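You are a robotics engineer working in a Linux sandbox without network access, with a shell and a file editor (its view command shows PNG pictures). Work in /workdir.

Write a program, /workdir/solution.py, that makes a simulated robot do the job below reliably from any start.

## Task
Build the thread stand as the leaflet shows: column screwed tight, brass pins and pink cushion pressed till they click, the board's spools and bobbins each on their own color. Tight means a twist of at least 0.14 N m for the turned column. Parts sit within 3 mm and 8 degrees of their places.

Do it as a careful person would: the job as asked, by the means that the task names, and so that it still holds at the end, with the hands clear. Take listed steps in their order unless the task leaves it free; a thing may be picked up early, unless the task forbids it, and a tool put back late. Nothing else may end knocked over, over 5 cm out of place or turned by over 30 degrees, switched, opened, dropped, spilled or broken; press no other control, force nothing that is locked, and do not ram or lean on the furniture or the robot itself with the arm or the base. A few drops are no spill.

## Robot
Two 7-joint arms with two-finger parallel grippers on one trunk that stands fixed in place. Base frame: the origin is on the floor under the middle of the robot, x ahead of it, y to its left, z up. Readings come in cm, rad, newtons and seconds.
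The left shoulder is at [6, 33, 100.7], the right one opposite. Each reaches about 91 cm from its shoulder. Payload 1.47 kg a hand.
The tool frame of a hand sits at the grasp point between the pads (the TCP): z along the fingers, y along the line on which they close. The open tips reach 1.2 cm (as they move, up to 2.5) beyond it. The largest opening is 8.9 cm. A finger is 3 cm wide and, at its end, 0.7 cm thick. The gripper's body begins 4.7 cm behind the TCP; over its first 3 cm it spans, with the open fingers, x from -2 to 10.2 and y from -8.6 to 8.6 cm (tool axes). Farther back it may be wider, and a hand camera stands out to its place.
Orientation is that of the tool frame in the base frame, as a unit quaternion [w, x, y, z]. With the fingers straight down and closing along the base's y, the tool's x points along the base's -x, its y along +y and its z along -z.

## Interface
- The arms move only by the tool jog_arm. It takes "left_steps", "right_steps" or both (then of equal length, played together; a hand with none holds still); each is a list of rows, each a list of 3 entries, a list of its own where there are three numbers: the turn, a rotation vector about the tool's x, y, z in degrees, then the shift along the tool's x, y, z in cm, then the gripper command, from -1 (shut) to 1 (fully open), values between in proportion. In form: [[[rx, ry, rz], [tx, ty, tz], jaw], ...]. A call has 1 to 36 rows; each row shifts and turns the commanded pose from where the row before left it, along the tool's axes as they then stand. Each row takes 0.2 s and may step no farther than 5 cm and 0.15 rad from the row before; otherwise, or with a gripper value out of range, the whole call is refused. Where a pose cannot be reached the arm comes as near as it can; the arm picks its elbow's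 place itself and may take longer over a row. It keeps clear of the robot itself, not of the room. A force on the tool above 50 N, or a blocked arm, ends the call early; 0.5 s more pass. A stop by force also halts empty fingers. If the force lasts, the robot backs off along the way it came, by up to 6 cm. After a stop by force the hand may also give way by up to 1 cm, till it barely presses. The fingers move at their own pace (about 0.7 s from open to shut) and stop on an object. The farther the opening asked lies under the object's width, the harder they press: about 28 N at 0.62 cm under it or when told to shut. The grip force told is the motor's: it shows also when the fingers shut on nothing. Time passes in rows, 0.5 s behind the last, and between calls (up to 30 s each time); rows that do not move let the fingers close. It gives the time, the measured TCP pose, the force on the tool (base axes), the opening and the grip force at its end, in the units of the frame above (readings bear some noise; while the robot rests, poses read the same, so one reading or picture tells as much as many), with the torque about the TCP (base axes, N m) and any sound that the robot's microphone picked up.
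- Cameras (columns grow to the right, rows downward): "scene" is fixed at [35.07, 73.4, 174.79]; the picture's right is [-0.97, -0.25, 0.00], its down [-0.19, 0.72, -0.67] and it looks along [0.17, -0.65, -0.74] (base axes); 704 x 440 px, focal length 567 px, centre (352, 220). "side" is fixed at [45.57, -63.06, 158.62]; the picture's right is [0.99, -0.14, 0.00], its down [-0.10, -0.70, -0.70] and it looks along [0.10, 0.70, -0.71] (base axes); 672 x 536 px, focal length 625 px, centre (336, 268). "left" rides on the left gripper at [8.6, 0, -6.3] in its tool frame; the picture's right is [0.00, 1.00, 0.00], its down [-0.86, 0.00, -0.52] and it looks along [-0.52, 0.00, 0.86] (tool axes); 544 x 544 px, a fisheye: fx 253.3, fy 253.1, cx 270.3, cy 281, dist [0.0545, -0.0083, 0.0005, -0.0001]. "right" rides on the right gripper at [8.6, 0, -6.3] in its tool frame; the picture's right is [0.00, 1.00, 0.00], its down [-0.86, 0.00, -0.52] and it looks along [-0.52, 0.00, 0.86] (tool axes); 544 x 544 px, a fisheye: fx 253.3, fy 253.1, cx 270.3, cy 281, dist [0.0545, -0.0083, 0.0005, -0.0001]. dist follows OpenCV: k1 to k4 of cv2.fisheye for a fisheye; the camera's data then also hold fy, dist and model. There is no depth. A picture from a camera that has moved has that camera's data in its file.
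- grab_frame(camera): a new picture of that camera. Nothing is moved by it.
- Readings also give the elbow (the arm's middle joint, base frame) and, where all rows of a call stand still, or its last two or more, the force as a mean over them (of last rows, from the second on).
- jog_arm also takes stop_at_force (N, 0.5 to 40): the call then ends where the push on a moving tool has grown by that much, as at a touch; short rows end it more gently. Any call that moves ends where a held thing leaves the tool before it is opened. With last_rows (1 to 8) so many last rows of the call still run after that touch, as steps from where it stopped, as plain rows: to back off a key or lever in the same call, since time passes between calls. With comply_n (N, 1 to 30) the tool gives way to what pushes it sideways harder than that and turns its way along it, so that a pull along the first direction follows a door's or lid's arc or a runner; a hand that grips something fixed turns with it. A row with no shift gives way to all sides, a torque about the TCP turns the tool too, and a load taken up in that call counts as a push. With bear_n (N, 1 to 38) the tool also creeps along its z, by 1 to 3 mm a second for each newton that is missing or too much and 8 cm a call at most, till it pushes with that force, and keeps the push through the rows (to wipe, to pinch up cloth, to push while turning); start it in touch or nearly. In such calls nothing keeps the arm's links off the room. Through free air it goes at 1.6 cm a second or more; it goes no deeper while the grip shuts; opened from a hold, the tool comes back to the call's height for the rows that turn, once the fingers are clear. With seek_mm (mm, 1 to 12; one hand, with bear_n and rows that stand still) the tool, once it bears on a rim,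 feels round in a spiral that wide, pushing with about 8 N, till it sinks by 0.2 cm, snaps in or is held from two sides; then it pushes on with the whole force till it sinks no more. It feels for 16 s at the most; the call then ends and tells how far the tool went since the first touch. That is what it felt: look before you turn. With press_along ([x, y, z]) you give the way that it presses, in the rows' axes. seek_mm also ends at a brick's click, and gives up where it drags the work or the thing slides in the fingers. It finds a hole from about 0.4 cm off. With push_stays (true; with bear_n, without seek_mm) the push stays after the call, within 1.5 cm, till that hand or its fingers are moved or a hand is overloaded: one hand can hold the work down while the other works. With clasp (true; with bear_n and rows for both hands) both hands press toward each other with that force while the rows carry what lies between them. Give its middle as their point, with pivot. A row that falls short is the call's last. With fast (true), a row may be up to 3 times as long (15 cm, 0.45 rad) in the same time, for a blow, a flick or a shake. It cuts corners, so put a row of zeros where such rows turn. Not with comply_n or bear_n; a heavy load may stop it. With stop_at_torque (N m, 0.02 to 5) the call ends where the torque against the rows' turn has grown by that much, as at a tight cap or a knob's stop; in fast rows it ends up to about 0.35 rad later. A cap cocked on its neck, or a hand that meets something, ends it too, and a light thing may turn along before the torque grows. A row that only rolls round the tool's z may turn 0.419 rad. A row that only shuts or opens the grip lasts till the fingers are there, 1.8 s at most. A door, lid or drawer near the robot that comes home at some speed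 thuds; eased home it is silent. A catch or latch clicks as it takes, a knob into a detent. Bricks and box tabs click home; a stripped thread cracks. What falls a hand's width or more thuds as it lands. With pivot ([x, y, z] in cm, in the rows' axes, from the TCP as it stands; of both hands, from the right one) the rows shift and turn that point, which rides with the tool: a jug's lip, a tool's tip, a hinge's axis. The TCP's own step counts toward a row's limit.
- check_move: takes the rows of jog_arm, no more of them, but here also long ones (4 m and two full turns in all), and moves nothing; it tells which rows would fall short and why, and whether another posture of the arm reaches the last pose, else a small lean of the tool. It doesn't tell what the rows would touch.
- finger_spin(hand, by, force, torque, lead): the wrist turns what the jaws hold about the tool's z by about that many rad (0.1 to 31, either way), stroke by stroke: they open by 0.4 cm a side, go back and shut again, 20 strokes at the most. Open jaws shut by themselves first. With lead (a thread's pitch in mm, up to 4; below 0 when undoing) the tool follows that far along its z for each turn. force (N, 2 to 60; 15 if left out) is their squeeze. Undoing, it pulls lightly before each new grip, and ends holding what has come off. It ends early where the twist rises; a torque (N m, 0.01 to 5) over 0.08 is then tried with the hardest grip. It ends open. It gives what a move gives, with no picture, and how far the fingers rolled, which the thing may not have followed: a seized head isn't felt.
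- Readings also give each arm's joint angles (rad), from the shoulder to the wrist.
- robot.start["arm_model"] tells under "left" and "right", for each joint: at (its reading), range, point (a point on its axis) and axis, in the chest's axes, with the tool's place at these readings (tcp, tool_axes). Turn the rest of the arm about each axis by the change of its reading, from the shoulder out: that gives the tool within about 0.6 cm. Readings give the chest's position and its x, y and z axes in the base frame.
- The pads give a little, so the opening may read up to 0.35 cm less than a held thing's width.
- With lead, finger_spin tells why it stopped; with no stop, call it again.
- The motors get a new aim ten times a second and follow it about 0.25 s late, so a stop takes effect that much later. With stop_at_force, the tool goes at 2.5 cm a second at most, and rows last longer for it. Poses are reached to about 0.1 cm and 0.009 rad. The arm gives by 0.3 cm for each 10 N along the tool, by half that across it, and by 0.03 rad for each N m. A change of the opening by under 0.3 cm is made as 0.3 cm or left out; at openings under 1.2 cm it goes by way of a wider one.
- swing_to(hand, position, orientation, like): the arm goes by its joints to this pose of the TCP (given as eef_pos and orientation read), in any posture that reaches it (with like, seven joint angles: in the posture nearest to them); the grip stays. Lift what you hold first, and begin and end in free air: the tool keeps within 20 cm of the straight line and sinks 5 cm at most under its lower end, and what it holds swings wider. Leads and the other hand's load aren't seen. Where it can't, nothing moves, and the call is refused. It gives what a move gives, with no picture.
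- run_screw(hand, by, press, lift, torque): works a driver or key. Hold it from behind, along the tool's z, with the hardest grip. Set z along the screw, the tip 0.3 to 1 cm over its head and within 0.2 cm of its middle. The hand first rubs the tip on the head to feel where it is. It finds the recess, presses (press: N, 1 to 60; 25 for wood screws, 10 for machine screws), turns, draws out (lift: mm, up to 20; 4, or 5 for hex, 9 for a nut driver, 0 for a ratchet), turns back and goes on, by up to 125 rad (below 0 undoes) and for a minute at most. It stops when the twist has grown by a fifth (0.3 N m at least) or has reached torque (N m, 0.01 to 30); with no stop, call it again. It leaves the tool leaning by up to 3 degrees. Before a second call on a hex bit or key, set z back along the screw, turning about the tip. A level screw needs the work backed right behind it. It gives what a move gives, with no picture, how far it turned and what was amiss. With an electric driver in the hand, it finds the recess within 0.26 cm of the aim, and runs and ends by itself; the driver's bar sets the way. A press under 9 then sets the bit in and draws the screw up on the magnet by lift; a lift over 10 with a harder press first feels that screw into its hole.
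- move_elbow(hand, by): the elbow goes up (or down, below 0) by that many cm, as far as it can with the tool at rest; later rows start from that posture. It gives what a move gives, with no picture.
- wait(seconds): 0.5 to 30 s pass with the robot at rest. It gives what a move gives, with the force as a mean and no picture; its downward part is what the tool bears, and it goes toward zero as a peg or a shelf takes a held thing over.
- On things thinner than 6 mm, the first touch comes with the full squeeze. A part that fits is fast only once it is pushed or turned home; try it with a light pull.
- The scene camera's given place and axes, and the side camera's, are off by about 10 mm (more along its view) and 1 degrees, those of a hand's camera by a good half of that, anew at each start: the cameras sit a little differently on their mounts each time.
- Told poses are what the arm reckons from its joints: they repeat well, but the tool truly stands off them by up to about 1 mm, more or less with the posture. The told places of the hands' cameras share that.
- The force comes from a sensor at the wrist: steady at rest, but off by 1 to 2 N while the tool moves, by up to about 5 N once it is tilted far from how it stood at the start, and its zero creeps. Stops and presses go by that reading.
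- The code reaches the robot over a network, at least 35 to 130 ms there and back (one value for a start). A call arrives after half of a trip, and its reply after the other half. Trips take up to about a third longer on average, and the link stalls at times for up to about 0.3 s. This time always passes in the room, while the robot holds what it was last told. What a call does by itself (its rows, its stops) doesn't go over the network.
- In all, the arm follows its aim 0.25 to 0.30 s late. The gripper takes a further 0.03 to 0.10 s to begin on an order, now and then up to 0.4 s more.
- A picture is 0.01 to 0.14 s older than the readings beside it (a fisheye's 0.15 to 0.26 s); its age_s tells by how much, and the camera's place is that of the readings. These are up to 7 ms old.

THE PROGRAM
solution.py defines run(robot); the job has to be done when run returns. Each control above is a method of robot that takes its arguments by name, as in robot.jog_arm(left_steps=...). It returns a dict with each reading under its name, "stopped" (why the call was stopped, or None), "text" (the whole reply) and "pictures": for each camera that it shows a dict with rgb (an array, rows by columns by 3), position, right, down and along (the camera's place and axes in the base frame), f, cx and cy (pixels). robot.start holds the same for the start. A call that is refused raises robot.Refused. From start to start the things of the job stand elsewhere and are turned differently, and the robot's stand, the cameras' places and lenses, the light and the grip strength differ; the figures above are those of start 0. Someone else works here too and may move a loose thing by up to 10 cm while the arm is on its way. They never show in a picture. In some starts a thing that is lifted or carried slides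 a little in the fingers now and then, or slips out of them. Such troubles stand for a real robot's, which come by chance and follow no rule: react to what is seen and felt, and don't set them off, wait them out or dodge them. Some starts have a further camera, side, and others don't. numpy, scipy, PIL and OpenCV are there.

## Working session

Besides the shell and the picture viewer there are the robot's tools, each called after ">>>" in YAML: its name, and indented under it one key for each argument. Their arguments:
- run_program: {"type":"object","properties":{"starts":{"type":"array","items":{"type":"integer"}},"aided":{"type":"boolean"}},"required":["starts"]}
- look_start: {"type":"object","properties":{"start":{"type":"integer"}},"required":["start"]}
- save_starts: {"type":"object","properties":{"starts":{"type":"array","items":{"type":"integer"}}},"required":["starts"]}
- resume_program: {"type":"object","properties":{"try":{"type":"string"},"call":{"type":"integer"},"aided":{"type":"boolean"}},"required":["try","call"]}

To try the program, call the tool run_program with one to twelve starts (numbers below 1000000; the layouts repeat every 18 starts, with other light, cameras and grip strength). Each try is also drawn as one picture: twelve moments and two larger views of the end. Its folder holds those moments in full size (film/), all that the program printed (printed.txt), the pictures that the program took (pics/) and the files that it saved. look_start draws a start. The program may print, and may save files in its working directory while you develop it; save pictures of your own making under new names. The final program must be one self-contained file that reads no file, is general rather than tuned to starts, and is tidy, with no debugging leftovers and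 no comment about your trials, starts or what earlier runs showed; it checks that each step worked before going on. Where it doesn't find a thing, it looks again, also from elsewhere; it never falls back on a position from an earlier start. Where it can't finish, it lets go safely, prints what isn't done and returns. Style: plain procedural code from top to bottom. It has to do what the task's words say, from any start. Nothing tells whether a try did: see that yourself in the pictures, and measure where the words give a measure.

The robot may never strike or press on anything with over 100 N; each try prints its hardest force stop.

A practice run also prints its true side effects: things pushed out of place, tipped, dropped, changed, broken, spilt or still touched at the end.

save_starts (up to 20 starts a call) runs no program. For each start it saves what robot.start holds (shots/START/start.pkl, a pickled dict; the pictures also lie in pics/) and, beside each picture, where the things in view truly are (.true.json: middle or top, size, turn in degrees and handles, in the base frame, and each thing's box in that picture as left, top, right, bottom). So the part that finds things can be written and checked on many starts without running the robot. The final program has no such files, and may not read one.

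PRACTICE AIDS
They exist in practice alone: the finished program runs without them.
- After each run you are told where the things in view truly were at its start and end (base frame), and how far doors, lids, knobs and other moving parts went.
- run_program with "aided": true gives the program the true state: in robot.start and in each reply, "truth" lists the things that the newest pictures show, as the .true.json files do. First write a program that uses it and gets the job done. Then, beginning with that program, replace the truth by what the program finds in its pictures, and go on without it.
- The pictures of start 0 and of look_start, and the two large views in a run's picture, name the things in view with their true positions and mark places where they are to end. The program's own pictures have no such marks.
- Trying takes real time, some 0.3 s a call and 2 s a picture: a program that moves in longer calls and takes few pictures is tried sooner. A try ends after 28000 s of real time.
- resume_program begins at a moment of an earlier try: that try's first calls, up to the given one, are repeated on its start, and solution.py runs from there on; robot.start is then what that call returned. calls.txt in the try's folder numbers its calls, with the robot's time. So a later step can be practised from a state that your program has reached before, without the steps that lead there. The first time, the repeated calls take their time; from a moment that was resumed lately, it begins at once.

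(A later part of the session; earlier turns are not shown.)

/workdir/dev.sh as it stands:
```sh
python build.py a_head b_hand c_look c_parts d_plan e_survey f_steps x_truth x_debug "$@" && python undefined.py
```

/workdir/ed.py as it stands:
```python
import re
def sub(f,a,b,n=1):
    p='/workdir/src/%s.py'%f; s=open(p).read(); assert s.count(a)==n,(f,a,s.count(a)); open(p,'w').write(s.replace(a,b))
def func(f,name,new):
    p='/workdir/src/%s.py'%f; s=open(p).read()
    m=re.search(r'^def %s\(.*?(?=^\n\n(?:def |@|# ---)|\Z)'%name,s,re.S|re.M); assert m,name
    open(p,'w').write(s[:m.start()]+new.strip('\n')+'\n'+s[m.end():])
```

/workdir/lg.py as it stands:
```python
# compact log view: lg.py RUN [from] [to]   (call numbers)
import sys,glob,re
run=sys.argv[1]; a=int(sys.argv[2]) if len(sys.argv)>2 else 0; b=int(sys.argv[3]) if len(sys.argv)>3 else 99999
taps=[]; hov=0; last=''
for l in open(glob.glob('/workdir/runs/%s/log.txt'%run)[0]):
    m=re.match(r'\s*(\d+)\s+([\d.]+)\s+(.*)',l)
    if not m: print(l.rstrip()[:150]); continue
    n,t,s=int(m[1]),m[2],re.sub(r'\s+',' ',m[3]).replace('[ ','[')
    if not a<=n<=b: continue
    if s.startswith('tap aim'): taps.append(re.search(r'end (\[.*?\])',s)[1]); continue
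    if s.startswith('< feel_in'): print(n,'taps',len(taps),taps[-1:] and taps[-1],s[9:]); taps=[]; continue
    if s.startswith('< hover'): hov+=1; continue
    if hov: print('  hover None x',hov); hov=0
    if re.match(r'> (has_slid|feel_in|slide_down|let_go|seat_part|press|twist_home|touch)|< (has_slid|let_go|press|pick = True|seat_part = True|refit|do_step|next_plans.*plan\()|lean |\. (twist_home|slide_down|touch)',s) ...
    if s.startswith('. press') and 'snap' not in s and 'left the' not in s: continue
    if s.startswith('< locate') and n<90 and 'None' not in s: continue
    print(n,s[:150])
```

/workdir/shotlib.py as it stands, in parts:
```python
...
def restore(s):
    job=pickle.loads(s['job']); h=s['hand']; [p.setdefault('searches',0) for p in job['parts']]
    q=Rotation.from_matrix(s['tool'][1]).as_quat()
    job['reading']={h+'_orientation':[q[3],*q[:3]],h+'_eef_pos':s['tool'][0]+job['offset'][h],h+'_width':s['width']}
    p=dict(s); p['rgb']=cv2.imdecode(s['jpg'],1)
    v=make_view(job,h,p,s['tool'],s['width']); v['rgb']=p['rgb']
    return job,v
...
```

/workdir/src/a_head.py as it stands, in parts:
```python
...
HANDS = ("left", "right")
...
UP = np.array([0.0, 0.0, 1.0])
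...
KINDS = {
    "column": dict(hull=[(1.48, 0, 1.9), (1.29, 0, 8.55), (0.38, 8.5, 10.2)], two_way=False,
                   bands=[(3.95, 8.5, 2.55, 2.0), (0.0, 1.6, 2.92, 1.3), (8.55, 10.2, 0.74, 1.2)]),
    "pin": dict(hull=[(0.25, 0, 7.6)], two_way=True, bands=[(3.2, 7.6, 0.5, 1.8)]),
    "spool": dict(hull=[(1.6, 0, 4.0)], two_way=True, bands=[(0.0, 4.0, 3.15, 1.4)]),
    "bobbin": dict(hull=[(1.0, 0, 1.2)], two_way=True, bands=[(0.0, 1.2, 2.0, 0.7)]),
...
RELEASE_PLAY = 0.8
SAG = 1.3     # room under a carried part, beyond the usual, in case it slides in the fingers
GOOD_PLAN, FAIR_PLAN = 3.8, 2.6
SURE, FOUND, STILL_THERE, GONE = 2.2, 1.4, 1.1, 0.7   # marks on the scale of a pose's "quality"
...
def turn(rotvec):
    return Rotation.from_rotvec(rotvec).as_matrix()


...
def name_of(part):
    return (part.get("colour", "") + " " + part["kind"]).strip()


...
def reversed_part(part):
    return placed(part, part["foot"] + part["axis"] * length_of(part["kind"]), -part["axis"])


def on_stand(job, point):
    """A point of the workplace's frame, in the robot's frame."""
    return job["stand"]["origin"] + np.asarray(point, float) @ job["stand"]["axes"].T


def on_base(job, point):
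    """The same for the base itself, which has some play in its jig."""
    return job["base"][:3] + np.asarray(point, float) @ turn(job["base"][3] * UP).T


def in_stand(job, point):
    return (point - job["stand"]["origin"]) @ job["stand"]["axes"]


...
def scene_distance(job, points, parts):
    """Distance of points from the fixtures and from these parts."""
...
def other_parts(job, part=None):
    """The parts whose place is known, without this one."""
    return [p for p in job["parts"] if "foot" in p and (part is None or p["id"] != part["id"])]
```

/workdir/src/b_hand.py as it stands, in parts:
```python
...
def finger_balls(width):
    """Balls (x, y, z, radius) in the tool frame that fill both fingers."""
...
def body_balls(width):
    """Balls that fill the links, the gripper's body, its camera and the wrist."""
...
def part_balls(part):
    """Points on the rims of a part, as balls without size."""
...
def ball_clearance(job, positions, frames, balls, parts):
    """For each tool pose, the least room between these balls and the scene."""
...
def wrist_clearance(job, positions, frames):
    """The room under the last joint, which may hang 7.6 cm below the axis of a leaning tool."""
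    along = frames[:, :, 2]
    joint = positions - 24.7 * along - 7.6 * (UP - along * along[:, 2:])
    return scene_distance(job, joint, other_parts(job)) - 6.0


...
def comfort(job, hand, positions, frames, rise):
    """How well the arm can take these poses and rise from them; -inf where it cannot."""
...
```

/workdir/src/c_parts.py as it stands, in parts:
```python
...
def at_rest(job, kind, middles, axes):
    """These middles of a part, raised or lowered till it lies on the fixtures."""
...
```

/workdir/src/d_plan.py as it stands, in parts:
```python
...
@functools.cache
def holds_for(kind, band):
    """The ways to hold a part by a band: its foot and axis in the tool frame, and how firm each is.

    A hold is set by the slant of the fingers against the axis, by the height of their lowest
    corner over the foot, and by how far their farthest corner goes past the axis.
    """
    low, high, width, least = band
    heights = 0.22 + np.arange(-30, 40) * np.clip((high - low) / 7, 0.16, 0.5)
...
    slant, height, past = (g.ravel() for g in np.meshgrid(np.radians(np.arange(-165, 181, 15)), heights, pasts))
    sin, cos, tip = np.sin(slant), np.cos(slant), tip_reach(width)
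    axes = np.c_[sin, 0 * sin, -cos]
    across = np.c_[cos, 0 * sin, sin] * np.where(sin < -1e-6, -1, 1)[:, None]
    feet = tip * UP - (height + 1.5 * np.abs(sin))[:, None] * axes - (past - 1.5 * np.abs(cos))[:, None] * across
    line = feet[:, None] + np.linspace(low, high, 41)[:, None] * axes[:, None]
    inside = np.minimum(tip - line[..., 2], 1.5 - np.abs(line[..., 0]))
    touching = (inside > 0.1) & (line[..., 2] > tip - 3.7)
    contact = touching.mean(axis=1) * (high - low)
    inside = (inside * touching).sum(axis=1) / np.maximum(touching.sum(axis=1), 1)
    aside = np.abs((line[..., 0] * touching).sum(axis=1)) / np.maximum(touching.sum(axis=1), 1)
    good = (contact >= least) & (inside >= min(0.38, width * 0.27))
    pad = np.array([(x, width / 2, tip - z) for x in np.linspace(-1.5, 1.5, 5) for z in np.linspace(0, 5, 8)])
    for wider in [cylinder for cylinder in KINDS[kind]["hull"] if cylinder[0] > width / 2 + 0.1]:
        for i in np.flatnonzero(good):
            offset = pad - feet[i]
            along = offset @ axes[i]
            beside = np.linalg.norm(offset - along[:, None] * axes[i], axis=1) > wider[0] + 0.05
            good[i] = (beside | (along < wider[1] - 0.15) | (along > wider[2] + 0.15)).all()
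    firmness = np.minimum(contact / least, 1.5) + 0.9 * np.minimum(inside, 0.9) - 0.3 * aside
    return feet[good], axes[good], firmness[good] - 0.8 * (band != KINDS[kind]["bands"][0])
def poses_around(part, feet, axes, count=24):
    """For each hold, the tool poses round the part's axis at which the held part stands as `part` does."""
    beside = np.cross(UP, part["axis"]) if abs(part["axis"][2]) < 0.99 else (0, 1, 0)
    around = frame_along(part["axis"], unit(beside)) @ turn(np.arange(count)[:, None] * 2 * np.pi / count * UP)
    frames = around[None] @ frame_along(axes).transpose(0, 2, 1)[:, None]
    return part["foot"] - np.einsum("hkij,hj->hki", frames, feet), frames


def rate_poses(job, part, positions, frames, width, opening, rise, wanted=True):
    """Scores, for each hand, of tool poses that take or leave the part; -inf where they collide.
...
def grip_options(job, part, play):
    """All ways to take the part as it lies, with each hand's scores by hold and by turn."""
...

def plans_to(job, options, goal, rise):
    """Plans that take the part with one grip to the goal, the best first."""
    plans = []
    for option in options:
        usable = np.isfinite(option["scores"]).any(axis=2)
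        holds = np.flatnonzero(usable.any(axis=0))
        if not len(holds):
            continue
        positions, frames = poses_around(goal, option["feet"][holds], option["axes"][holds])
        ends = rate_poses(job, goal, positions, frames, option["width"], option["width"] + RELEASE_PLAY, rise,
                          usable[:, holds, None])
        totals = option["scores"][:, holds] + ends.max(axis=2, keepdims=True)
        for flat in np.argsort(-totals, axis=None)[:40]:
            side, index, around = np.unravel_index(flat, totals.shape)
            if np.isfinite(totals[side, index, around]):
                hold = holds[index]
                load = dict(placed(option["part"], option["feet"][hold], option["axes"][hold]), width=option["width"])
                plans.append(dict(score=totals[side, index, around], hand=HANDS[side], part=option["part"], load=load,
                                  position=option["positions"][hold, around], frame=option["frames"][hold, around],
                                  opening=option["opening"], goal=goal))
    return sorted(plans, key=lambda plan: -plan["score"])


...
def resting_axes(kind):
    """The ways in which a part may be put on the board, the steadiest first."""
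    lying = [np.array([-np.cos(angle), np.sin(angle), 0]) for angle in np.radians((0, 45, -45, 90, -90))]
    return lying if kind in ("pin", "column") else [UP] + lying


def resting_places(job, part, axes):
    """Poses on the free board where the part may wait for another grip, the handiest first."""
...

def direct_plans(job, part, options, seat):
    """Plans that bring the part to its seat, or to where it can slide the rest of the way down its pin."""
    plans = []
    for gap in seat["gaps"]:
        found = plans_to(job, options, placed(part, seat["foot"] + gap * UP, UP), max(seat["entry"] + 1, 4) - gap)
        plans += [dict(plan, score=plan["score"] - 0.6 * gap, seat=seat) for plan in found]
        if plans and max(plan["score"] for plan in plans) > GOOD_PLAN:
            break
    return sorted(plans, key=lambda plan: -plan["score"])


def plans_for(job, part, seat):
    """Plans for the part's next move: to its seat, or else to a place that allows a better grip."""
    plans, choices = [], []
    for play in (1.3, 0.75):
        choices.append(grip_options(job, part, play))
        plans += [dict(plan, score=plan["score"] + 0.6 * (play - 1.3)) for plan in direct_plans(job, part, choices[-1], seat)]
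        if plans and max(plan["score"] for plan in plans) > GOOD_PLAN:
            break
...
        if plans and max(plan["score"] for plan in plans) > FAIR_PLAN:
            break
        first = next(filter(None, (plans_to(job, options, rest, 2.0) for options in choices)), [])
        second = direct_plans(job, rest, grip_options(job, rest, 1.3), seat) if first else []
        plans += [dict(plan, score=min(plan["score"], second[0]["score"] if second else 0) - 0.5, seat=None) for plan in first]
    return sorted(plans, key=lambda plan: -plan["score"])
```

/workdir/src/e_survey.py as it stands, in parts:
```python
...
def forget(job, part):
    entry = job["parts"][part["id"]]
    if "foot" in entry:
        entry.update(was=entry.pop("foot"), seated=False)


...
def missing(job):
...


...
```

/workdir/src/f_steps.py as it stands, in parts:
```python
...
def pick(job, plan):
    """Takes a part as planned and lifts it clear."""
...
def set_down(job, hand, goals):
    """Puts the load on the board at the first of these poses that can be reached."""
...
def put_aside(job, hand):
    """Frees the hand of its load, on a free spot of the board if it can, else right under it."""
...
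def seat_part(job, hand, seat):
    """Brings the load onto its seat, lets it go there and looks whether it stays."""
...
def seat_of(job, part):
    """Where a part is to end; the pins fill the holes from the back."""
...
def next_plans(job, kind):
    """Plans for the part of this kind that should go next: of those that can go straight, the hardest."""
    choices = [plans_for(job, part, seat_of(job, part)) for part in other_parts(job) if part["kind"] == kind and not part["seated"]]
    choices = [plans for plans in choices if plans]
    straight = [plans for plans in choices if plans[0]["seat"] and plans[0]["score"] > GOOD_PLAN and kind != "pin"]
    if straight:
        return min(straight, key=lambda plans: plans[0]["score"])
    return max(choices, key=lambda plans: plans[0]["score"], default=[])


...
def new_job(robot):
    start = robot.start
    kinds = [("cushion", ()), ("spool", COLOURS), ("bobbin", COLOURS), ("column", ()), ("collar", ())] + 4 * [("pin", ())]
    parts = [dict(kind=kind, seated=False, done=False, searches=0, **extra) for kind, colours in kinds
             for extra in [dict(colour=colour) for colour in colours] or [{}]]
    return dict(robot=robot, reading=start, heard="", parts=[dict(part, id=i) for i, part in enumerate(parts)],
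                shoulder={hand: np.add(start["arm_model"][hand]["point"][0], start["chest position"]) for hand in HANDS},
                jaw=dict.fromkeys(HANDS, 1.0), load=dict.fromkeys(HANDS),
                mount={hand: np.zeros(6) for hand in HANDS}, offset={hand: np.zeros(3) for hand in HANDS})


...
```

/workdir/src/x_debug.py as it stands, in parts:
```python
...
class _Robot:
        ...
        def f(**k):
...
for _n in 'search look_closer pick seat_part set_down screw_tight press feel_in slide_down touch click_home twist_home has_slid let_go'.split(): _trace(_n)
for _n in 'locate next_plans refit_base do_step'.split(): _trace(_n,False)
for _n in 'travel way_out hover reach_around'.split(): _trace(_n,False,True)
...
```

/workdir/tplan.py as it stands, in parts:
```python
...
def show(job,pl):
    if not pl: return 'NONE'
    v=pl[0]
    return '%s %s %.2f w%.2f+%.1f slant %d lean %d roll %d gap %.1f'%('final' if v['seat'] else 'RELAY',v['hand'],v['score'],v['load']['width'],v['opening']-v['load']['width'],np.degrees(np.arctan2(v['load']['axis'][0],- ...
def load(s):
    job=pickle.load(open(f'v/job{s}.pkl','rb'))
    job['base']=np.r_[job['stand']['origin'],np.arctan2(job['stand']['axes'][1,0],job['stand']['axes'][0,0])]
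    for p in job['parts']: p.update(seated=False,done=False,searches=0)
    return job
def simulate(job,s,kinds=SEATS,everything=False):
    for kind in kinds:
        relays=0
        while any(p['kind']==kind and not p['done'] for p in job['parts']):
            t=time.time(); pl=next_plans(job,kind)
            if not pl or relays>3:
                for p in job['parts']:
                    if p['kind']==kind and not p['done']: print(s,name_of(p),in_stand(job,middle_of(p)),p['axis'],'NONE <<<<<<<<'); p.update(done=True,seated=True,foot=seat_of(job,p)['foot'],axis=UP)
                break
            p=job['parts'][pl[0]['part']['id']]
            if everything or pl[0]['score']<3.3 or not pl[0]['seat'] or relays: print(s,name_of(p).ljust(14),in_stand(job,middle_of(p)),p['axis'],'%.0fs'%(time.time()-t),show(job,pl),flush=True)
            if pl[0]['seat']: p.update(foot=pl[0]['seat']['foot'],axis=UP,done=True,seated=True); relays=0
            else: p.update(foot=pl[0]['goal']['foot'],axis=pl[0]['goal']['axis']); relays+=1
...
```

View /workdir/v/a.png

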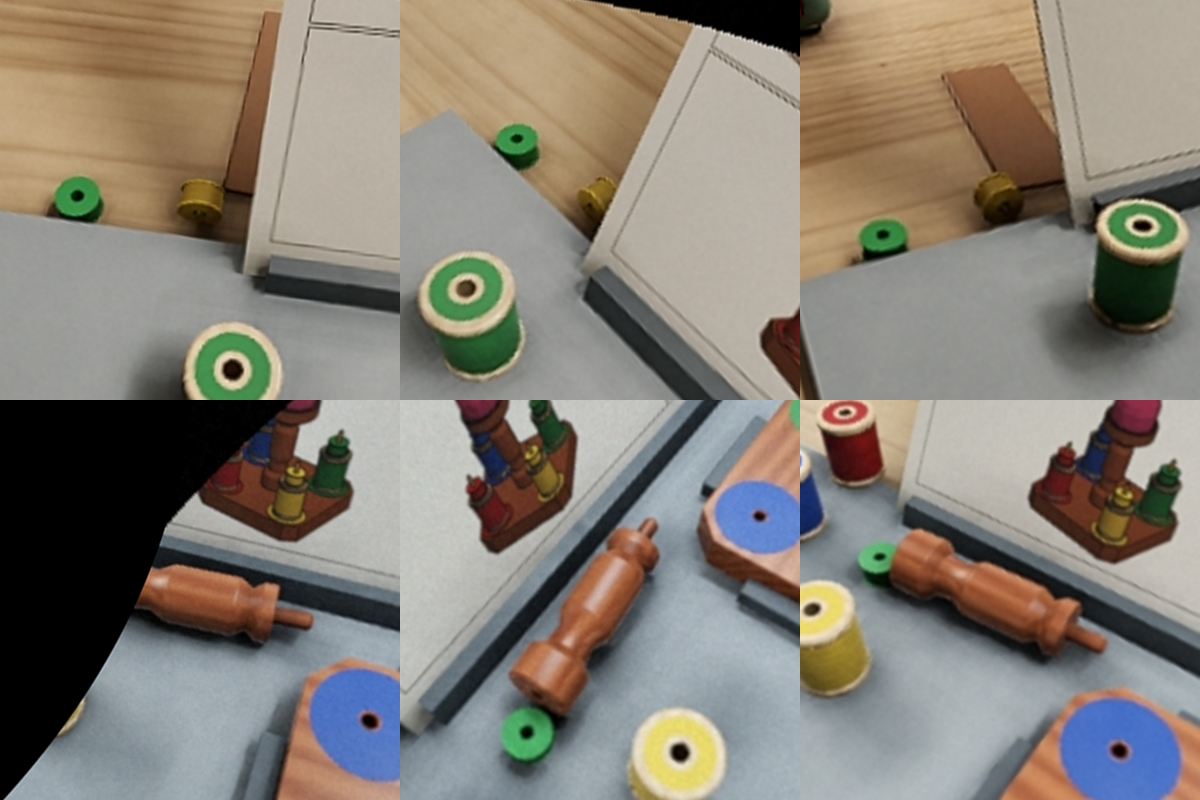

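```bash
cd /workdir && cat > t.py <<'E'
exec(open('tplan.py').read().split("if __name__")[0])
np.set_printoptions(precision=2,suppress=True)
for s,nm in ((10,'column'),(0,'yellow bobbin')):
    job=load(s); part=[p for p in job['parts'] if name_of(p)==nm][0]
    print(s,in_stand(job,part['foot']),part['axis'],job['stand']['origin'])
    for play in (1.3,.75,.5):
      for o in grip_options(job,part,play):
        sc=o['scores']; print(' play',play,'w',o['width'],'finite',np.isfinite(sc).sum(axis=(1,2)),'best %.2f'%sc.max())
        P,F=o['positions'].reshape(-1,3),o['frames'].reshape(-1,3,3)
        ok=F[:,2,2]<-.31; c=np.maximum(*[comfort(job,h,P,F,3.5) for h in HANDS]); ok&=np.isfinite(c); P,F=P[ok],F[ok]
        others=other_parts(job,part)
        w=wrist_clearance(job,P,F); f=ball_clearance(job,P,F,finger_balls(o['opening']),others); b=ball_clearance(job,P,F,body_balls(o['opening']),others+[part]); b0=ball_clearance(job,P,F,body_balls(o['opening']),[]);f0=ball_clearance(job,P,F,finger_balls(o['opening']),[])
        m=np.minimum.reduce([w,f-.1,b-.3]); i=m.argmax(); print('    best room %.2f wrist %.2f finger %.2f (%.2f) body %.2f (%.2f)'%(m[i],w[i],f[i],f0[i],b[i],b0[i]),'z',F[i][:,2],'y',F[i][:,1],' fixtures only %.2f'%np.minimum.reduce([w,f0-.1,b0-.3]).max())
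E
OMP_NUM_THREADS=1 python t.py; git -C /workdir status 2>/dev/null | head -2; diff src_019/d_plan.py src/d_plan.py | head -40
```

```text
10 [ 7.43 17.02 -0.53] [ 0.09 -1.   -0.02] [64.    9.03 88.9 ]
 play 1.3 w 2.55 finite [0 0] best -inf
    best room -0.06 wrist 16.66 finger 0.04 (0.04) body 1.84 (2.50) z [ 0.26  0.05 -0.97] y [0.96 0.08 0.26]  fixtures only -0.06
 play 1.3 w 2.92 finite [0 0] best -inf
    best room -0.28 wrist 12.90 finger -0.18 (-0.18) body 0.19 (0.19) z [ 0.04 -0.48 -0.88] y [ 1.    0.09 -0.  ]  fixtures only 0.12
 play 1.3 w 0.74 finite [0 0] best -inf
    best room -0.30 wrist 8.97 finger -0.09 (-0.09) body -0.00 (-0.00) z [-0.    0.02 -1.  ] y [ 1.    0.09 -0.  ]  fixtures only -0.30
 play 0.75 w 2.55 finite [0 0] best -inf
    best room -0.18 wrist 16.66 finger -0.08 (-0.08) body 1.93 (2.56) z [ 0.26  0.05 -0.97] y [0.96 0.08 0.26]  fixtures only -0.18
 play 0.75 w 2.92 finite [0 0] best -inf
    best room -0.03 wrist 12.90 finger 0.07 (0.07) body 0.31 (0.31) z [ 0.04 -0.48 -0.88] y [ 1.    0.09 -0.  ]  fixtures only 0.00
 play 0.75 w 0.74 finite [0 0] best -inf
    best room -0.15 wrist 8.97 finger 0.18 (0.18) body 0.15 (0.15) z [-0.    0.02 -1.  ] y [ 1.    0.09 -0.  ]  fixtures only -0.15
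 play 0.5 w 2.55 finite [0 0] best -inf
    best room -0.21 wrist 9.34 finger -0.11 (-0.11) body 0.10 (0.10) z [-0.    0.02 -1.  ] y [ 1.    0.09 -0.  ]  fixtures only -0.21
 play 0.5 w 2.92 finite [28  0] best 1.59
    best room 0.07 wrist 12.68 finger 0.17 (0.17) body 0.43 (0.43) z [ 0.04 -0.48 -0.88] y [ 1.    0.09 -0.  ]  fixtures only 0.07
 play 0.5 w 0.74 finite [0 0] best -inf
    best room -0.06 wrist 16.15 finger 0.04 (0.04) body 1.84 (1.84) z [ 0.26  0.05 -0.97] y [0.96 0.08 0.26]  fixtures only -0.06
0 [14.52 23.27 -1.9 ] [-1.  0.  0.] [59.   -1.04 88.9 ]
 play 1.3 w 2.0 finite [0 0] best -inf
    best room -0.38 wrist 15.20 finger -0.28 (-0.28) body 0.04 (0.04) z [ 0.5  -0.   -0.87] y [-0. -1.  0.]  fixtures only -0.33
 play 1.3 w 2.0 finite [0 0] best -inf
    best room -0.37 wrist 15.20 finger -0.26 (-0.26) body -0.07 (-0.07) z [ 0.5  -0.   -0.87] y [-0. -1.  0.]  fixtures only -0.33
 play 0.75 w 2.0 finite [0 0] best -inf
    best room -0.38 wrist 15.20 finger -0.28 (-0.28) body 0.01 (0.01) z [ 0.5  -0.   -0.87] y [-0. -1.  0.]  fixtures only -0.14
 play 0.75 w 2.0 finite [0 0] best -inf
    best room -0.40 wrist 15.20 finger -0.28 (-0.28) body -0.10 (-0.10) z [ 0.5  -0.   -0.87] y [-0. -1.  0.]  fixtures only -0.14
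 play 0.5 w 2.0 finite [0 0] best -inf
    best room -0.34 wrist 13.45 finger -0.22 (-0.22) body -0.04 (-0.04) z [ 0.26 -0.25 -0.93] y [-0.   -0.97  0.26]  fixtures only -0.14
 play 0.5 w 2.0 finite [0 0] best -inf
    best room -0.38 wrist 13.39 finger -0.22 (-0.22) body -0.08 (-0.08) z [ 0.26 -0.25 -0.93] y [-0.   -0.97  0.26]  fixtures only -0.14
14c14
<     pasts = (0.16, 0.45, 0.75, 1.05, 1.3, 1.5, 1.9, 2.4)
---
>     pasts = (0.2, 0.45, 0.75, 1.05, 1.3, 1.5, 1.9, 2.4)
47c47,51
<     """Scores, for each hand, of tool poses that take or leave the part; -inf where they collide."""
---
>     """Scores, for each hand, of tool poses that take or leave the part; -inf where they collide.
> 
>     A lying pin can only be taken from straight above, with the tips on the board, and the hand
>     then has to be level to stand it up.
>     """
50c54,55
<     wanted = np.broadcast_to(wanted, (2,) + shape).reshape(2, -1) & (frames[:, 2, 2] < -0.3)
---
>     thin = part["kind"] == "pin"
>     wanted = np.broadcast_to(wanted, (2,) + shape).reshape(2, -1) & (frames[:, 2, 2] < (0.1 if thin else -0.31))
61c66,67
<     checks = ((tips, [], 0.1, 2.0), (wide, others, 0.1, 1.0), (body_balls(opening), others + [part], 0.3, 1.0))
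---
>     gap = -0.05 if thin and lies_flat(part) else 0.1
>     checks = ((tips, [], gap, 2.0), (wide, others, gap, 1.0), (body_balls(opening), others + [part], 0.3, 1.0))
117c123,129
< def resting_places(job, part, near):
---
> def resting_axes(kind):
>     """The ways in which a part may be put on the board, the steadiest first."""
>     lying = [np.array([-np.cos(angle), np.sin(angle), 0]) for angle in np.radians((0, 45, -45, 90, -90))]
>     return lying if kind in ("pin", "column") else [UP] + lying
> 
> 
> def resting_places(job, part, axes):
119c131
<     kind, others = part["kind"], other_parts(job, part)
---
>     kind, others, near = part["kind"], other_parts(job, part), middle_of(part)
122,124d133
<     axes = [] if kind in ("pin", "column") else [UP]
<     if kind not in ("collar", "cushion"):
<         axes += [np.array([-np.cos(angle), np.sin(angle), 0]) for angle in np.radians((0, 45, -45, 90, -90))]
```

```bash
cd /workdir && python - <<'E'
from ed import *
sub('d_plan','def holds_for(kind, band):','def holds_for(kind, band, cramped=False):')
sub('d_plan','''    corner over the foot, and by how far their farthest corner goes past the axis.
''','''    corner over the foot, and by how far their farthest corner goes past the axis. For a cramped
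    place the holds are those with the finger tips alone.
''')
sub('d_plan','''    pasts = (0.2, 0.45, 0.75, 1.05, 1.3, 1.5, 1.9, 2.4)
''','''    pasts = (0.22, 0.35, 0.5) if cramped else (0.2, 0.45, 0.75, 1.05, 1.3, 1.5, 1.9, 2.4)
''')
sub('d_plan','''    good = (contact >= least) & (inside >= min(0.38, width * 0.27))
''','''    good = (contact >= 0.2) & (inside >= 0.12) if cramped else (contact >= least) & (inside >= min(0.38, width * 0.27))
''')
func('d_plan','grip_options','''
def grip_options(job, part, play, cramped=False):
    """All ways to take the part as it lies, with each hand's scores by hold and by turn.

    Grips like those that have failed on this part score less.
    """
    options = []
    either = KINDS[part["kind"]]["two_way"] and abs(part["axis"][2]) < 0.6
    for version, band in itertools.product([part, reversed_part(part)][:1 + either], KINDS[part["kind"]]["bands"]):
        feet, axes, firmness = holds_for(part["kind"], band, cramped)
        positions, frames = poses_around(version, feet, axes, 72 if cramped else 24)
        scores = rate_poses(job, version, positions, frames, band[2], band[2] + play, 3.5) + firmness[:, None]
        for failed in part["failed"]:
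            scores -= 0.8 * (np.abs(np.einsum("hkij,ij->hkj", frames, failed)).min(axis=2) > 0.98)
        options.append(dict(part=version, feet=feet, axes=axes, positions=positions, frames=frames,
                            scores=scores, width=band[2], opening=band[2] + play))
    return options
''')
func('d_plan','plans_for','''
def plans_for(job, part, seat):
    """Plans for the part's next move: to its seat, or else to a place that allows a better grip."""
    plans, choices = [], []
    for play in (1.3, 0.75):
        choices.append(grip_options(job, part, play))
        plans += [dict(plan, score=plan["score"] + 0.6 * (play - 1.3)) for plan in direct_plans(job, part, choices[-1], seat)]
        if best_score(plans) > GOOD_PLAN:
            return sorted(plans, key=lambda plan: -plan["score"])
    if max(option["scores"].max() for options in choices for option in options) < POOR_GRIP:
        choices.append(grip_options(job, part, 0.65, cramped=True))
    for rest in resting_places(job, part, resting_axes(part["kind"])):
        if best_score(plans) > FAIR_PLAN:
            break
        first = max((plans_to(job, options, rest, 2.0) for options in choices), key=best_score)
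        second = direct_plans(job, rest, grip_options(job, dict(rest, failed=[]), 1.3), seat) if first else []
        plans += [dict(plan, score=min(plan["score"], max(best_score(second), 0)) - 0.5, seat=None) for plan in first]
    return sorted(plans, key=lambda plan: -plan["score"])
''')
sub('d_plan','''        if plans and max(plan["score"] for plan in plans) > GOOD_PLAN:
''','''        if best_score(plans) > GOOD_PLAN:
''')
sub('d_plan','''def direct_plans(''','''def best_score(plans):
    return max((plan["score"] for plan in plans), default=-np.inf)


def direct_plans(''')
sub('a_head','GOOD_PLAN, FAIR_PLAN = 3.8, 2.6','GOOD_PLAN, FAIR_PLAN, POOR_GRIP = 3.8, 2.6, 1.5')
sub('f_steps','searches=0, **extra','searches=0, failed=[], **extra')
E
sed -i 's/p.update(seated=False,done=False,searches=0)/p.update(seated=False,done=False,searches=0,failed=[])/' tplan.py; sed -i "s/\[p.setdefault('searches',0) for p in job\['parts'\]\]/[(p.setdefault('searches',0),p.setdefault('failed',[])) for p in job['parts']]/" shotlib.py;  OMP_NUM_THREADS=1 python tplan.py 0 10 16
```

```text
0 column         [-10.6 -10.   -0.9] [-0.7 -0.7 -0.2] 0s final left 3.24 w2.55+1.3 slant 59 lean 42 roll -84 gap 0.3
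0 yellow bobbin  [13.9 23.3 -1.9] [-1.  0.  0.] 1s RELAY left 2.20 w2.00+0.6 slant -59 lean 33 roll 12 gap 87.9
0 yellow bobbin  [ 6. 24. -1.] [-0.7 -0.7  0. ] 0s final right 2.70 w2.00+1.3 slant -29 lean 60 roll 1 gap 0.6
10 column         [ 7.9 11.9 -0.7] [ 0.1 -1.  -0. ] 0s RELAY left 3.14 w2.55+0.6 slant -90 lean 20 roll 105 gap 88.4
10 column         [-1.5 30.  -0.5] [-1.  0.  0.] 0s final left 3.64 w2.55+1.3 slant -59 lean 30 roll -6 gap 0.3
10 green spool    [ 7.5 35.5 -1.3] [-0.2  1.   0. ] 0s final left 3.18 w3.15+1.3 slant 59 lean 29 roll 88 gap 0.0
10 blue bobbin    [-11.2  29.4  -1.9] [-1.  -0.1  0. ] 0s final left 2.61 w2.00+1.3 slant -29 lean 59 roll 1 gap 0.6
16 column         [ -2.6 -14.1  -0.6] [-0.2  1.  -0. ] 0s RELAY right -0.50 w2.92+0.8 slant -105 lean 20 roll -90 gap 88.3
16 column         [ -1.5 -15.   -0.6] [-0. -1.  0.] 0s RELAY right 3.00 w2.55+0.8 slant -90 lean 15 roll 79 gap 88.4
16 column         [  3.  -15.   -0.5] [-1.  0.  0.] 0s final right 3.50 w2.55+1.3 slant -59 lean 30 roll -11 gap 0.3
16 yellow bobbin  [ 8.6 28.4 -1.6] [-0. -0.  1.] 0s RELAY left 3.60 w2.00+1.3 slant 0 lean 2 roll 39 gap 86.9
16 yellow bobbin  [ 6.  28.5 -1.4] [0. 0. 1.] 0s final left 4.12 w2.00+1.3 slant 14 lean 14 roll -5 gap 0.6
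16 green bobbin   [ 9.7 24.1 -1.6] [-0. -0.  1.] 0s RELAY left 3.12 w2.00+1.3 slant 0 lean 0 roll 12 gap 86.9
16 green bobbin   [ 6.  24.  -1.4] [0. 0. 1.] 0s final left 3.68 w2.00+1.3 slant 29 lean 29 roll -1 gap 0.6
```

```bash
cd /workdir && python - <<'E'
from ed import *
sub('d_plan','''        scores = rate_poses(job, version, positions, frames, band[2], band[2] + play, 3.5) + firmness[:, None]
''','''        scores = rate_poses(job, version, positions, frames, band[2], band[2] + play, 3.5)
        scores += firmness[:, None] + 0.6 * (play - 1.3)
''')
sub('d_plan','''        plans += [dict(plan, score=plan["score"] + 0.6 * (play - 1.3)) for plan in direct_plans(job, part, choices[-1], seat)]
''','''        plans += direct_plans(job, part, choices[-1], seat)
''')
sub('d_plan','dict(rest, failed=[])','dict(rest, failed=())')
sub('f_steps','failed=[], **extra','failed=(), **extra')
E
grep -n "^def reach_around" -A 48 src/f_steps.py; grep -n "^def move_next" -A 20 src/f_steps.py
```

```text
19:def reach_around(job, hand, part, position, frame, opening):
20-    """Brings the open fingers round a part, looking at it on the way; returns the part as seen, or None."""
21-    start = way_out(job, hand, position, frame, opening)
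22-    if start is None or not give_way_to(job, hand) or not travel(job, hand, start, frame, opening):
23-        return None
24-    view = look(job, hand)
25-    seen = seen_again(job, [view], part)
26-    if seen is None:
27-        forget(job, part)
28-    if seen is None or forget_moved(job, [view], part):
29-        return None
30-    error = middle_of(seen) - middle_of(part)
31-    if np.linalg.norm(error) > 0.1:
32-        move_straight(job, hand, start + error, frame)
33-    if settle_at(job, hand, position + error, frame, step=0.4, stop_at_force=5):
34-        if np.linalg.norm(pose_of(job, hand)[0] - position - error) > 0.3:
35-            move_straight(job, hand, start + error, frame, step=0.8)
36-            forget(job, part)
37-            return None
38-        shift(job, hand, 0.12 * UP)
39-    if part["kind"] == "pin" and lies_flat(part):
40-        shift(job, hand, -0.4 * UP, step=0.08, stop_at_force=2.5)
41-    return seen
42-
43-
44-def pick(job, plan):
45-    """Takes a part as planned and lifts it clear."""
46-    hand, width = plan["hand"], plan["load"]["width"]
47-    seen = reach_around(job, hand, plan["part"], plan["position"], plan["frame"], plan["opening"])
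48-    if seen is None:
49-        return False
50-    set_opening(job, hand, 0)
51-    if abs(width_of(job, hand) - width) < 0.33:
52-        take_as_load(job, hand, seen, width)
53-        forget(job, seen)
54-        job["parts"][seen["id"]]["searches"] = 0
55-    else:
56-        set_opening(job, hand, plan["opening"])
57-    withdraw(job, hand)
58-    forget(job, seen)
59-    return job["load"][hand] is not None
60-
61-
62-def let_go(job, hand):
63-    """Opens the fingers where they are and takes them away."""
64-    part = held_part(job, hand)
65-    job["load"][hand] = None
66-    set_opening(job, hand, width_of(job, hand) + RELEASE_PLAY + 0.1)
67-    remember(job, part)
388:def move_next(job, kind):
389-    """Takes a part of this kind to its seat, or to a place that allows a better grip."""
390-    plans = next_plans(job, kind)
391-    for plan in plans[:1] + plans[1::4][:5]:
392-        unknown = len(missing(job))
393-        if pick(job, plan):
394-            hand = plan["hand"]
395-            seat_part(job, hand, plan["seat"]) if plan["seat"] else set_down(job, hand, [plan["goal"]])
396-            put_aside(job, hand)
397-            return
398-        if len(missing(job)) > unknown:
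399-            return
400-    for part in other_parts(job):
401-        if part["kind"] == kind and not part["seated"]:
402-            forget(job, part)
403-
404-
405-def finish_part(job, part):
406-    """Screws or presses home a seated part, if it needs that."""
407-    if part["kind"] == "column":
408-        part["done"] = screw_tight(job, part)
```

```bash
cd /workdir && python - <<'E'
from ed import *
func('d_plan','plans_to','''
def plans_to(job, options, goal, rise):
    """For each option, the best plan that takes the part with one grip to the goal."""
    plans = []
    for option in options:
        usable = np.isfinite(option["scores"]).any(axis=2)
        holds = np.flatnonzero(usable.any(axis=0))
        if not len(holds):
            continue
        positions, frames = poses_around(goal, option["feet"][holds], option["axes"][holds])
        ends = rate_poses(job, goal, positions, frames, option["width"], option["width"] + RELEASE_PLAY, rise,
                          usable[:, holds, None])
        totals = option["scores"][:, holds] + ends.max(axis=2, keepdims=True)
        side, index, around = np.unravel_index(totals.argmax(), totals.shape)
        if np.isfinite(totals.max()):
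            plans.append(dict(score=totals.max(), hand=HANDS[side], part=option["part"], goal=goal, seat=None,
                              position=option["positions"][holds[index], around], frame=option["frames"][holds[index], around],
                              width=option["width"], opening=option["opening"]))
    return plans
''')
sub('d_plan','''            break
    return sorted(plans, key=lambda plan: -plan["score"])


def plans_for''','''            break
    return plans


def plans_for''')
sub('d_plan','''            return sorted(plans, key=lambda plan: -plan["score"])
''','''            return plans
''')
sub('d_plan','''- 0.5, seat=None) for plan in first]
    return sorted(plans, key=lambda plan: -plan["score"])''','''- 0.5 + 0.01 * plan["score"]) for plan in first]
    return plans''')
sub('d_plan','''    for rest in resting_places(job, part, resting_axes(part["kind"])):
        if best_score(plans) > FAIR_PLAN:
            break
        first = max((plans_to(job, options, rest, 2.0) for options in choices), key=best_score)
        second = direct_plans(job, rest, grip_options(job, dict(rest, failed=()), 1.3), seat) if first else []
        plans += [dict(plan, score=min(plan["score"], max(best_score(second), 0)) - 0.5 + 0.01 * plan["score"]) for plan in first]
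''','''    for rest in resting_places(job, part, resting_axes(part["kind"])):
        if best_score(plans) > FAIR_PLAN:
            break
        first = best_of(plans_to(job, sum(choices, []), rest, 2.0))
        if first is not None:
            second = max(best_score(direct_plans(job, rest, grip_options(job, dict(rest, failed=()), 1.3), seat)), 0)
            plans.append(dict(first, score=min(first["score"], second) + 0.05 * max(first["score"], second) - 0.7))
''')
sub('d_plan','''def best_score(plans):''','''def best_of(plans):
    return max(plans, key=lambda plan: plan["score"], default=None)


def best_score(plans):''')
func('f_steps','next_plans','''
def next_plan(job, kind):
    """The plan for the part of this kind that should go next: of those that can go straight, the hardest."""
    loose = [part for part in other_parts(job) if part["kind"] == kind and not part["seated"]]
    plans = list(filter(None, (best_of(plans_for(job, part, seat_of(job, part))) for part in loose)))
    straight = [plan for plan in plans if plan["seat"] and plan["score"] > GOOD_PLAN and kind != "pin"]
    return min(straight, key=lambda plan: plan["score"], default=best_of(plans))
''')
func('f_steps','move_next','''
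def move_next(job, kind):
    """Takes a part of this kind to its seat, or to a place that allows a better grip."""
    unknown = len(missing(job))
    for _ in range(6):
        plan = next_plan(job, kind)
        if plan is None:
            break
        hand, part = plan["hand"], job["parts"][plan["part"]["id"]]
        if pick(job, plan):
            part.update(searches=0, failed=())
            seat_part(job, hand, plan["seat"]) if plan["seat"] else set_down(job, hand, [plan["goal"]])
            put_aside(job, hand)
            return
        part["failed"] += (plan["frame"],)
        if len(missing(job)) > unknown:
            return
    for part in other_parts(job):
        if part["kind"] == kind and not part["seated"]:
            forget(job, part)
''')
sub('f_steps','''        job["parts"][seen["id"]]["searches"] = 0
''','')
sub('f_steps','plan["hand"], plan["load"]["width"]','plan["hand"], plan["width"]')
sub('x_debug',"v['load']['width'],v['opening']-v['load']['width'],np.degrees(np.arctan2(v['load']['axis'][0],-v['load']['axis'][2]))","v['width'],v['opening']-v['width'],np.degrees(np.arctan2(v['part']['axis']@v['frame'][:,0],-v['part']['axis']@v['frame'][:,2]))")
sub('x_debug','locate next_plans','locate next_plan')
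s=open('tplan.py').read()
s=s.replace("v['load']['width'],v['opening']-v['load']['width'],np.degrees(np.arctan2(v['load']['axis'][0],-v['load']['axis'][2]))","v['width'],v['opening']-v['width'],np.degrees(np.arctan2(v['part']['axis']@v['frame'][:,0],-v['part']['axis']@v['frame'][:,2]))").replace("pl=next_plans(job,kind)","pl=next_plan(job,kind); pl=[pl] if pl else []").replace('failed=[]','failed=()')
open('tplan.py','w').write(s)
s=open('lg.py').read().replace('next_plans','next_plan'); open('lg.py','w').write(s)
s=open('shotlib.py').read().replace("'failed',[]","'failed',()"); open('shotlib.py','w').write(s)
E
bash dev.sh; cat > tlying.py <<'E'
exec(open('tplan.py').read().split("if __name__")[0])
rng=np.random.default_rng(int(sys.argv[1]))
for s in map(int,sys.argv[2:]):
  for trial in range(5):
    job=load(s); P=job['parts']
    col=[p for p in P if p['kind']=='column'][0]; col.update(foot=on_base(job,(0,0,0)),axis=UP,seated=True,done=True)
    pins=[p for p in P if p['kind']=='pin']
    for p in pins[:3]: p.update(foot=seat_of(job,p)['foot'],axis=UP); p.update(seated=True,done=True)
    p=pins[3]
    while 1:
        a=rng.uniform(0,np.pi); ax=np.array([np.cos(a),np.sin(a),0]); m=on_stand(job,(rng.uniform(-8,8),rng.uniform(-22,5),0)); m=at_rest(job,'pin',m[None],ax[None])[0]
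        p.update(foot=m-3.8*ax,axis=ax); d=scene_distance(job,part_balls(p)[:,:3],other_parts(job,p))
        if d.min()>-.05 and np.mean(d<.3)>.4: break
    print('--'); simulate(job,s,['pin'],True)
E
export OMP_NUM_THREADS=1 OPENBLAS_NUM_THREADS=1; (python tplan.py 0 10 16 5 12 > v/o1.txt 2>&1 & python tlying.py 0 0 9 17 > v/o2.txt 2>&1; wait); cat v/o1.txt v/o2.txt
```

```text
0 column         [-10.6 -10.   -0.9] [-0.7 -0.7 -0.2] 0s final left 3.24 w2.55+1.3 slant 59 lean 42 roll -84 gap 0.3
0 yellow bobbin  [13.9 23.3 -1.9] [-1.  0.  0.] 1s RELAY left 1.96 w2.00+0.6 slant -59 lean 33 roll 12 gap 87.9
0 yellow bobbin  [ 6. 24. -1.] [-1.  0.  0.] 0s final right 2.66 w2.00+1.3 slant -29 lean 60 roll -44 gap 0.6
10 column         [ 7.9 11.9 -0.7] [ 0.1 -1.  -0. ] 0s RELAY left 3.16 w2.55+0.6 slant -90 lean 20 roll 105 gap 88.4
10 column         [-1.5 30.  -0.5] [-1.  0.  0.] 0s final left 3.64 w2.55+1.3 slant -59 lean 30 roll -6 gap 0.3
10 green spool    [ 7.5 35.5 -1.3] [-0.2  1.   0. ] 0s final left 3.18 w3.15+1.3 slant 59 lean 29 roll 88 gap 0.0
10 blue bobbin    [-11.2  29.4  -1.9] [-1.  -0.1  0. ] 0s final left 2.61 w2.00+1.3 slant -29 lean 59 roll 1 gap 0.6
16 column         [ -2.6 -14.1  -0.6] [-0.2  1.  -0. ] 0s RELAY right -0.54 w2.92+1.3 slant -105 lean 20 roll -90 gap 88.3
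16 column         [ -1.5 -15.   -0.6] [-0. -1.  0.] 0s RELAY right 3.04 w2.55+1.3 slant -90 lean 15 roll 78 gap 88.4
16 column         [  3.  -15.   -0.5] [-1.  0.  0.] 0s final right 3.50 w2.55+1.3 slant -59 lean 30 roll -11 gap 0.3
16 yellow bobbin  [ 8.6 28.4 -1.6] [-0. -0.  1.] 0s RELAY left 3.60 w2.00+1.3 slant 0 lean 2 roll 39 gap 86.9
16 yellow bobbin  [ 6.  28.5 -1.4] [0. 0. 1.] 0s final left 4.12 w2.00+1.3 slant 14 lean 14 roll -5 gap 0.6
16 green bobbin   [ 9.7 24.1 -1.6] [-0. -0.  1.] 0s RELAY left 3.10 w2.00+1.3 slant 0 lean 0 roll 12 gap 86.9
16 green bobbin   [ 6.  24.  -1.4] [0. 0. 1.] 0s final left 3.68 w2.00+1.3 slant 29 lean 29 roll -1 gap 0.6
5 column         [ -1.3 -28.5  -0.6] [-0.6 -0.8 -0. ] 0s final right 2.84 w2.55+1.3 slant -29 lean 61 roll 46 gap 0.3
5 yellow bobbin  [-11.6  18.3  -1.9] [-1.   0.1  0. ] 0s final left 2.68 w2.00+1.3 slant -30 lean 59 roll 10 gap 0.6
12 column         [ -2.5 -28.3  -0.6] [-0.1 -1.  -0. ] 0s final right 2.71 w0.74+1.3 slant 59 lean 31 roll -93 gap 0.3
--
0 pin            [  5.1 -21.9  -1.7] [-1.   0.2  0. ] 0s final right 2.78 w0.50+1.3 slant 90 lean 0 roll -20 gap 0.0
--
0 pin            [ 5.8 -7.4 -1.7] [0.9 0.5 0. ] 1s RELAY right 1.55 w0.50+0.6 slant -90 lean 0 roll 9 gap 87.2
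0 pin            [  3.  -16.5  -1.7] [-0.7 -0.7  0. ] 0s final right 2.78 w0.50+1.3 slant 90 lean 0 roll 28 gap 0.0
--
0 pin            [ -1.2 -21.2  -1.7] [0.6 0.8 0. ] 0s final right 2.76 w0.50+1.3 slant 90 lean 0 roll 40 gap 0.0
--
0 pin            [-1.9  4.9  0.2] [-0.4  0.9  0. ] 0s final left 3.68 w0.50+1.3 slant -59 lean 33 roll -38 gap 0.0
--
0 pin            [ 3.  -4.4  0.2] [-1.   0.1  0. ] 0s final right 2.77 w0.50+1.3 slant 90 lean 0 roll -28 gap 0.0
--
9 pin            [ -1.8 -18.4  -1.8] [-0.6  0.8  0. ] 1s RELAY right 2.28 w0.50+1.3 slant -90 lean 0 roll -75 gap 87.2
9 pin            [  3.  -27.   -1.8] [-1.  0.  0.] 0s final right 2.79 w0.50+1.3 slant 90 lean 0 roll -8 gap 0.0
--
9 pin            [6.2 3.2 0.2] [0. 1. 0.] 1s RELAY left 2.21 w0.50+1.3 slant -90 lean 0 roll -72 gap 87.2
9 pin            [ 0.  15.  -1.8] [-1.  0.  0.] 0s final left 2.79 w0.50+1.3 slant 90 lean 0 roll 13 gap 0.0
--
9 pin            [-4.4 -5.2  0.2] [-0.9  0.3  0. ] 0s final left 3.14 w0.50+1.3 slant -59 lean 33 roll 9 gap 0.0
--
9 pin            [  6.  -20.4  -1.8] [0.7 0.7 0. ] 1s RELAY right 0.88 w0.50+0.6 slant 105 lean 14 roll 27 gap 87.1
9 pin            [  6.  -13.5  -1.8] [-0.  1.  0.] 1s final right 2.50 w0.50+1.3 slant 90 lean 0 roll -108 gap 0.0
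--
9 pin            [-3.2 -3.9  0.2] [-0.2  1.   0. ] 0s final left 2.76 w0.50+1.3 slant 90 lean 0 roll -43 gap 0.0
--
17 pin            [2.1 3.  0.2] [0.9 0.3 0. ] 1s final left 2.43 w0.50+1.3 slant 90 lean 0 roll 46 gap 0.0
--
17 pin            [ 7.3 -8.5 -1.8] [0.2 1.  0. ] 1s final right 2.50 w0.50+1.3 slant 90 lean 0 roll -120 gap 0.0
--
17 pin            [1.9 4.9 0.2] [0.2 1.  0. ] 0s final left 3.76 w0.50+1.3 slant 59 lean 30 roll 100 gap 0.0
--
17 pin            [-0.6 -1.5  0.2] [-1.   0.2  0. ] 0s RELAY left -0.89 w0.50+0.6 slant -29 lean 60 roll 26 gap 87.2
17 pin            [-0.  12.  -1.8] [-1.  0.  0.] 0s final left 2.77 w0.50+1.3 slant 90 lean 0 roll 21 gap 0.0
--
17 pin            [ 3.8 -2.8  0.2] [0.3 1.  0. ] 1s RELAY right 2.26 w0.50+1.3 slant -90 lean 0 roll 49 gap 87.2
17 pin            [-6.  13.5 -1.8] [-0.7 -0.7  0. ] 0s final right 2.78 w0.50+1.3 slant 90 lean 0 roll 0 gap 0.0
```

```bash
cd /workdir
bash dev.sh; python -c "import ast;ast.parse(open('solution.py').read())"
```

```text
(no output)
```

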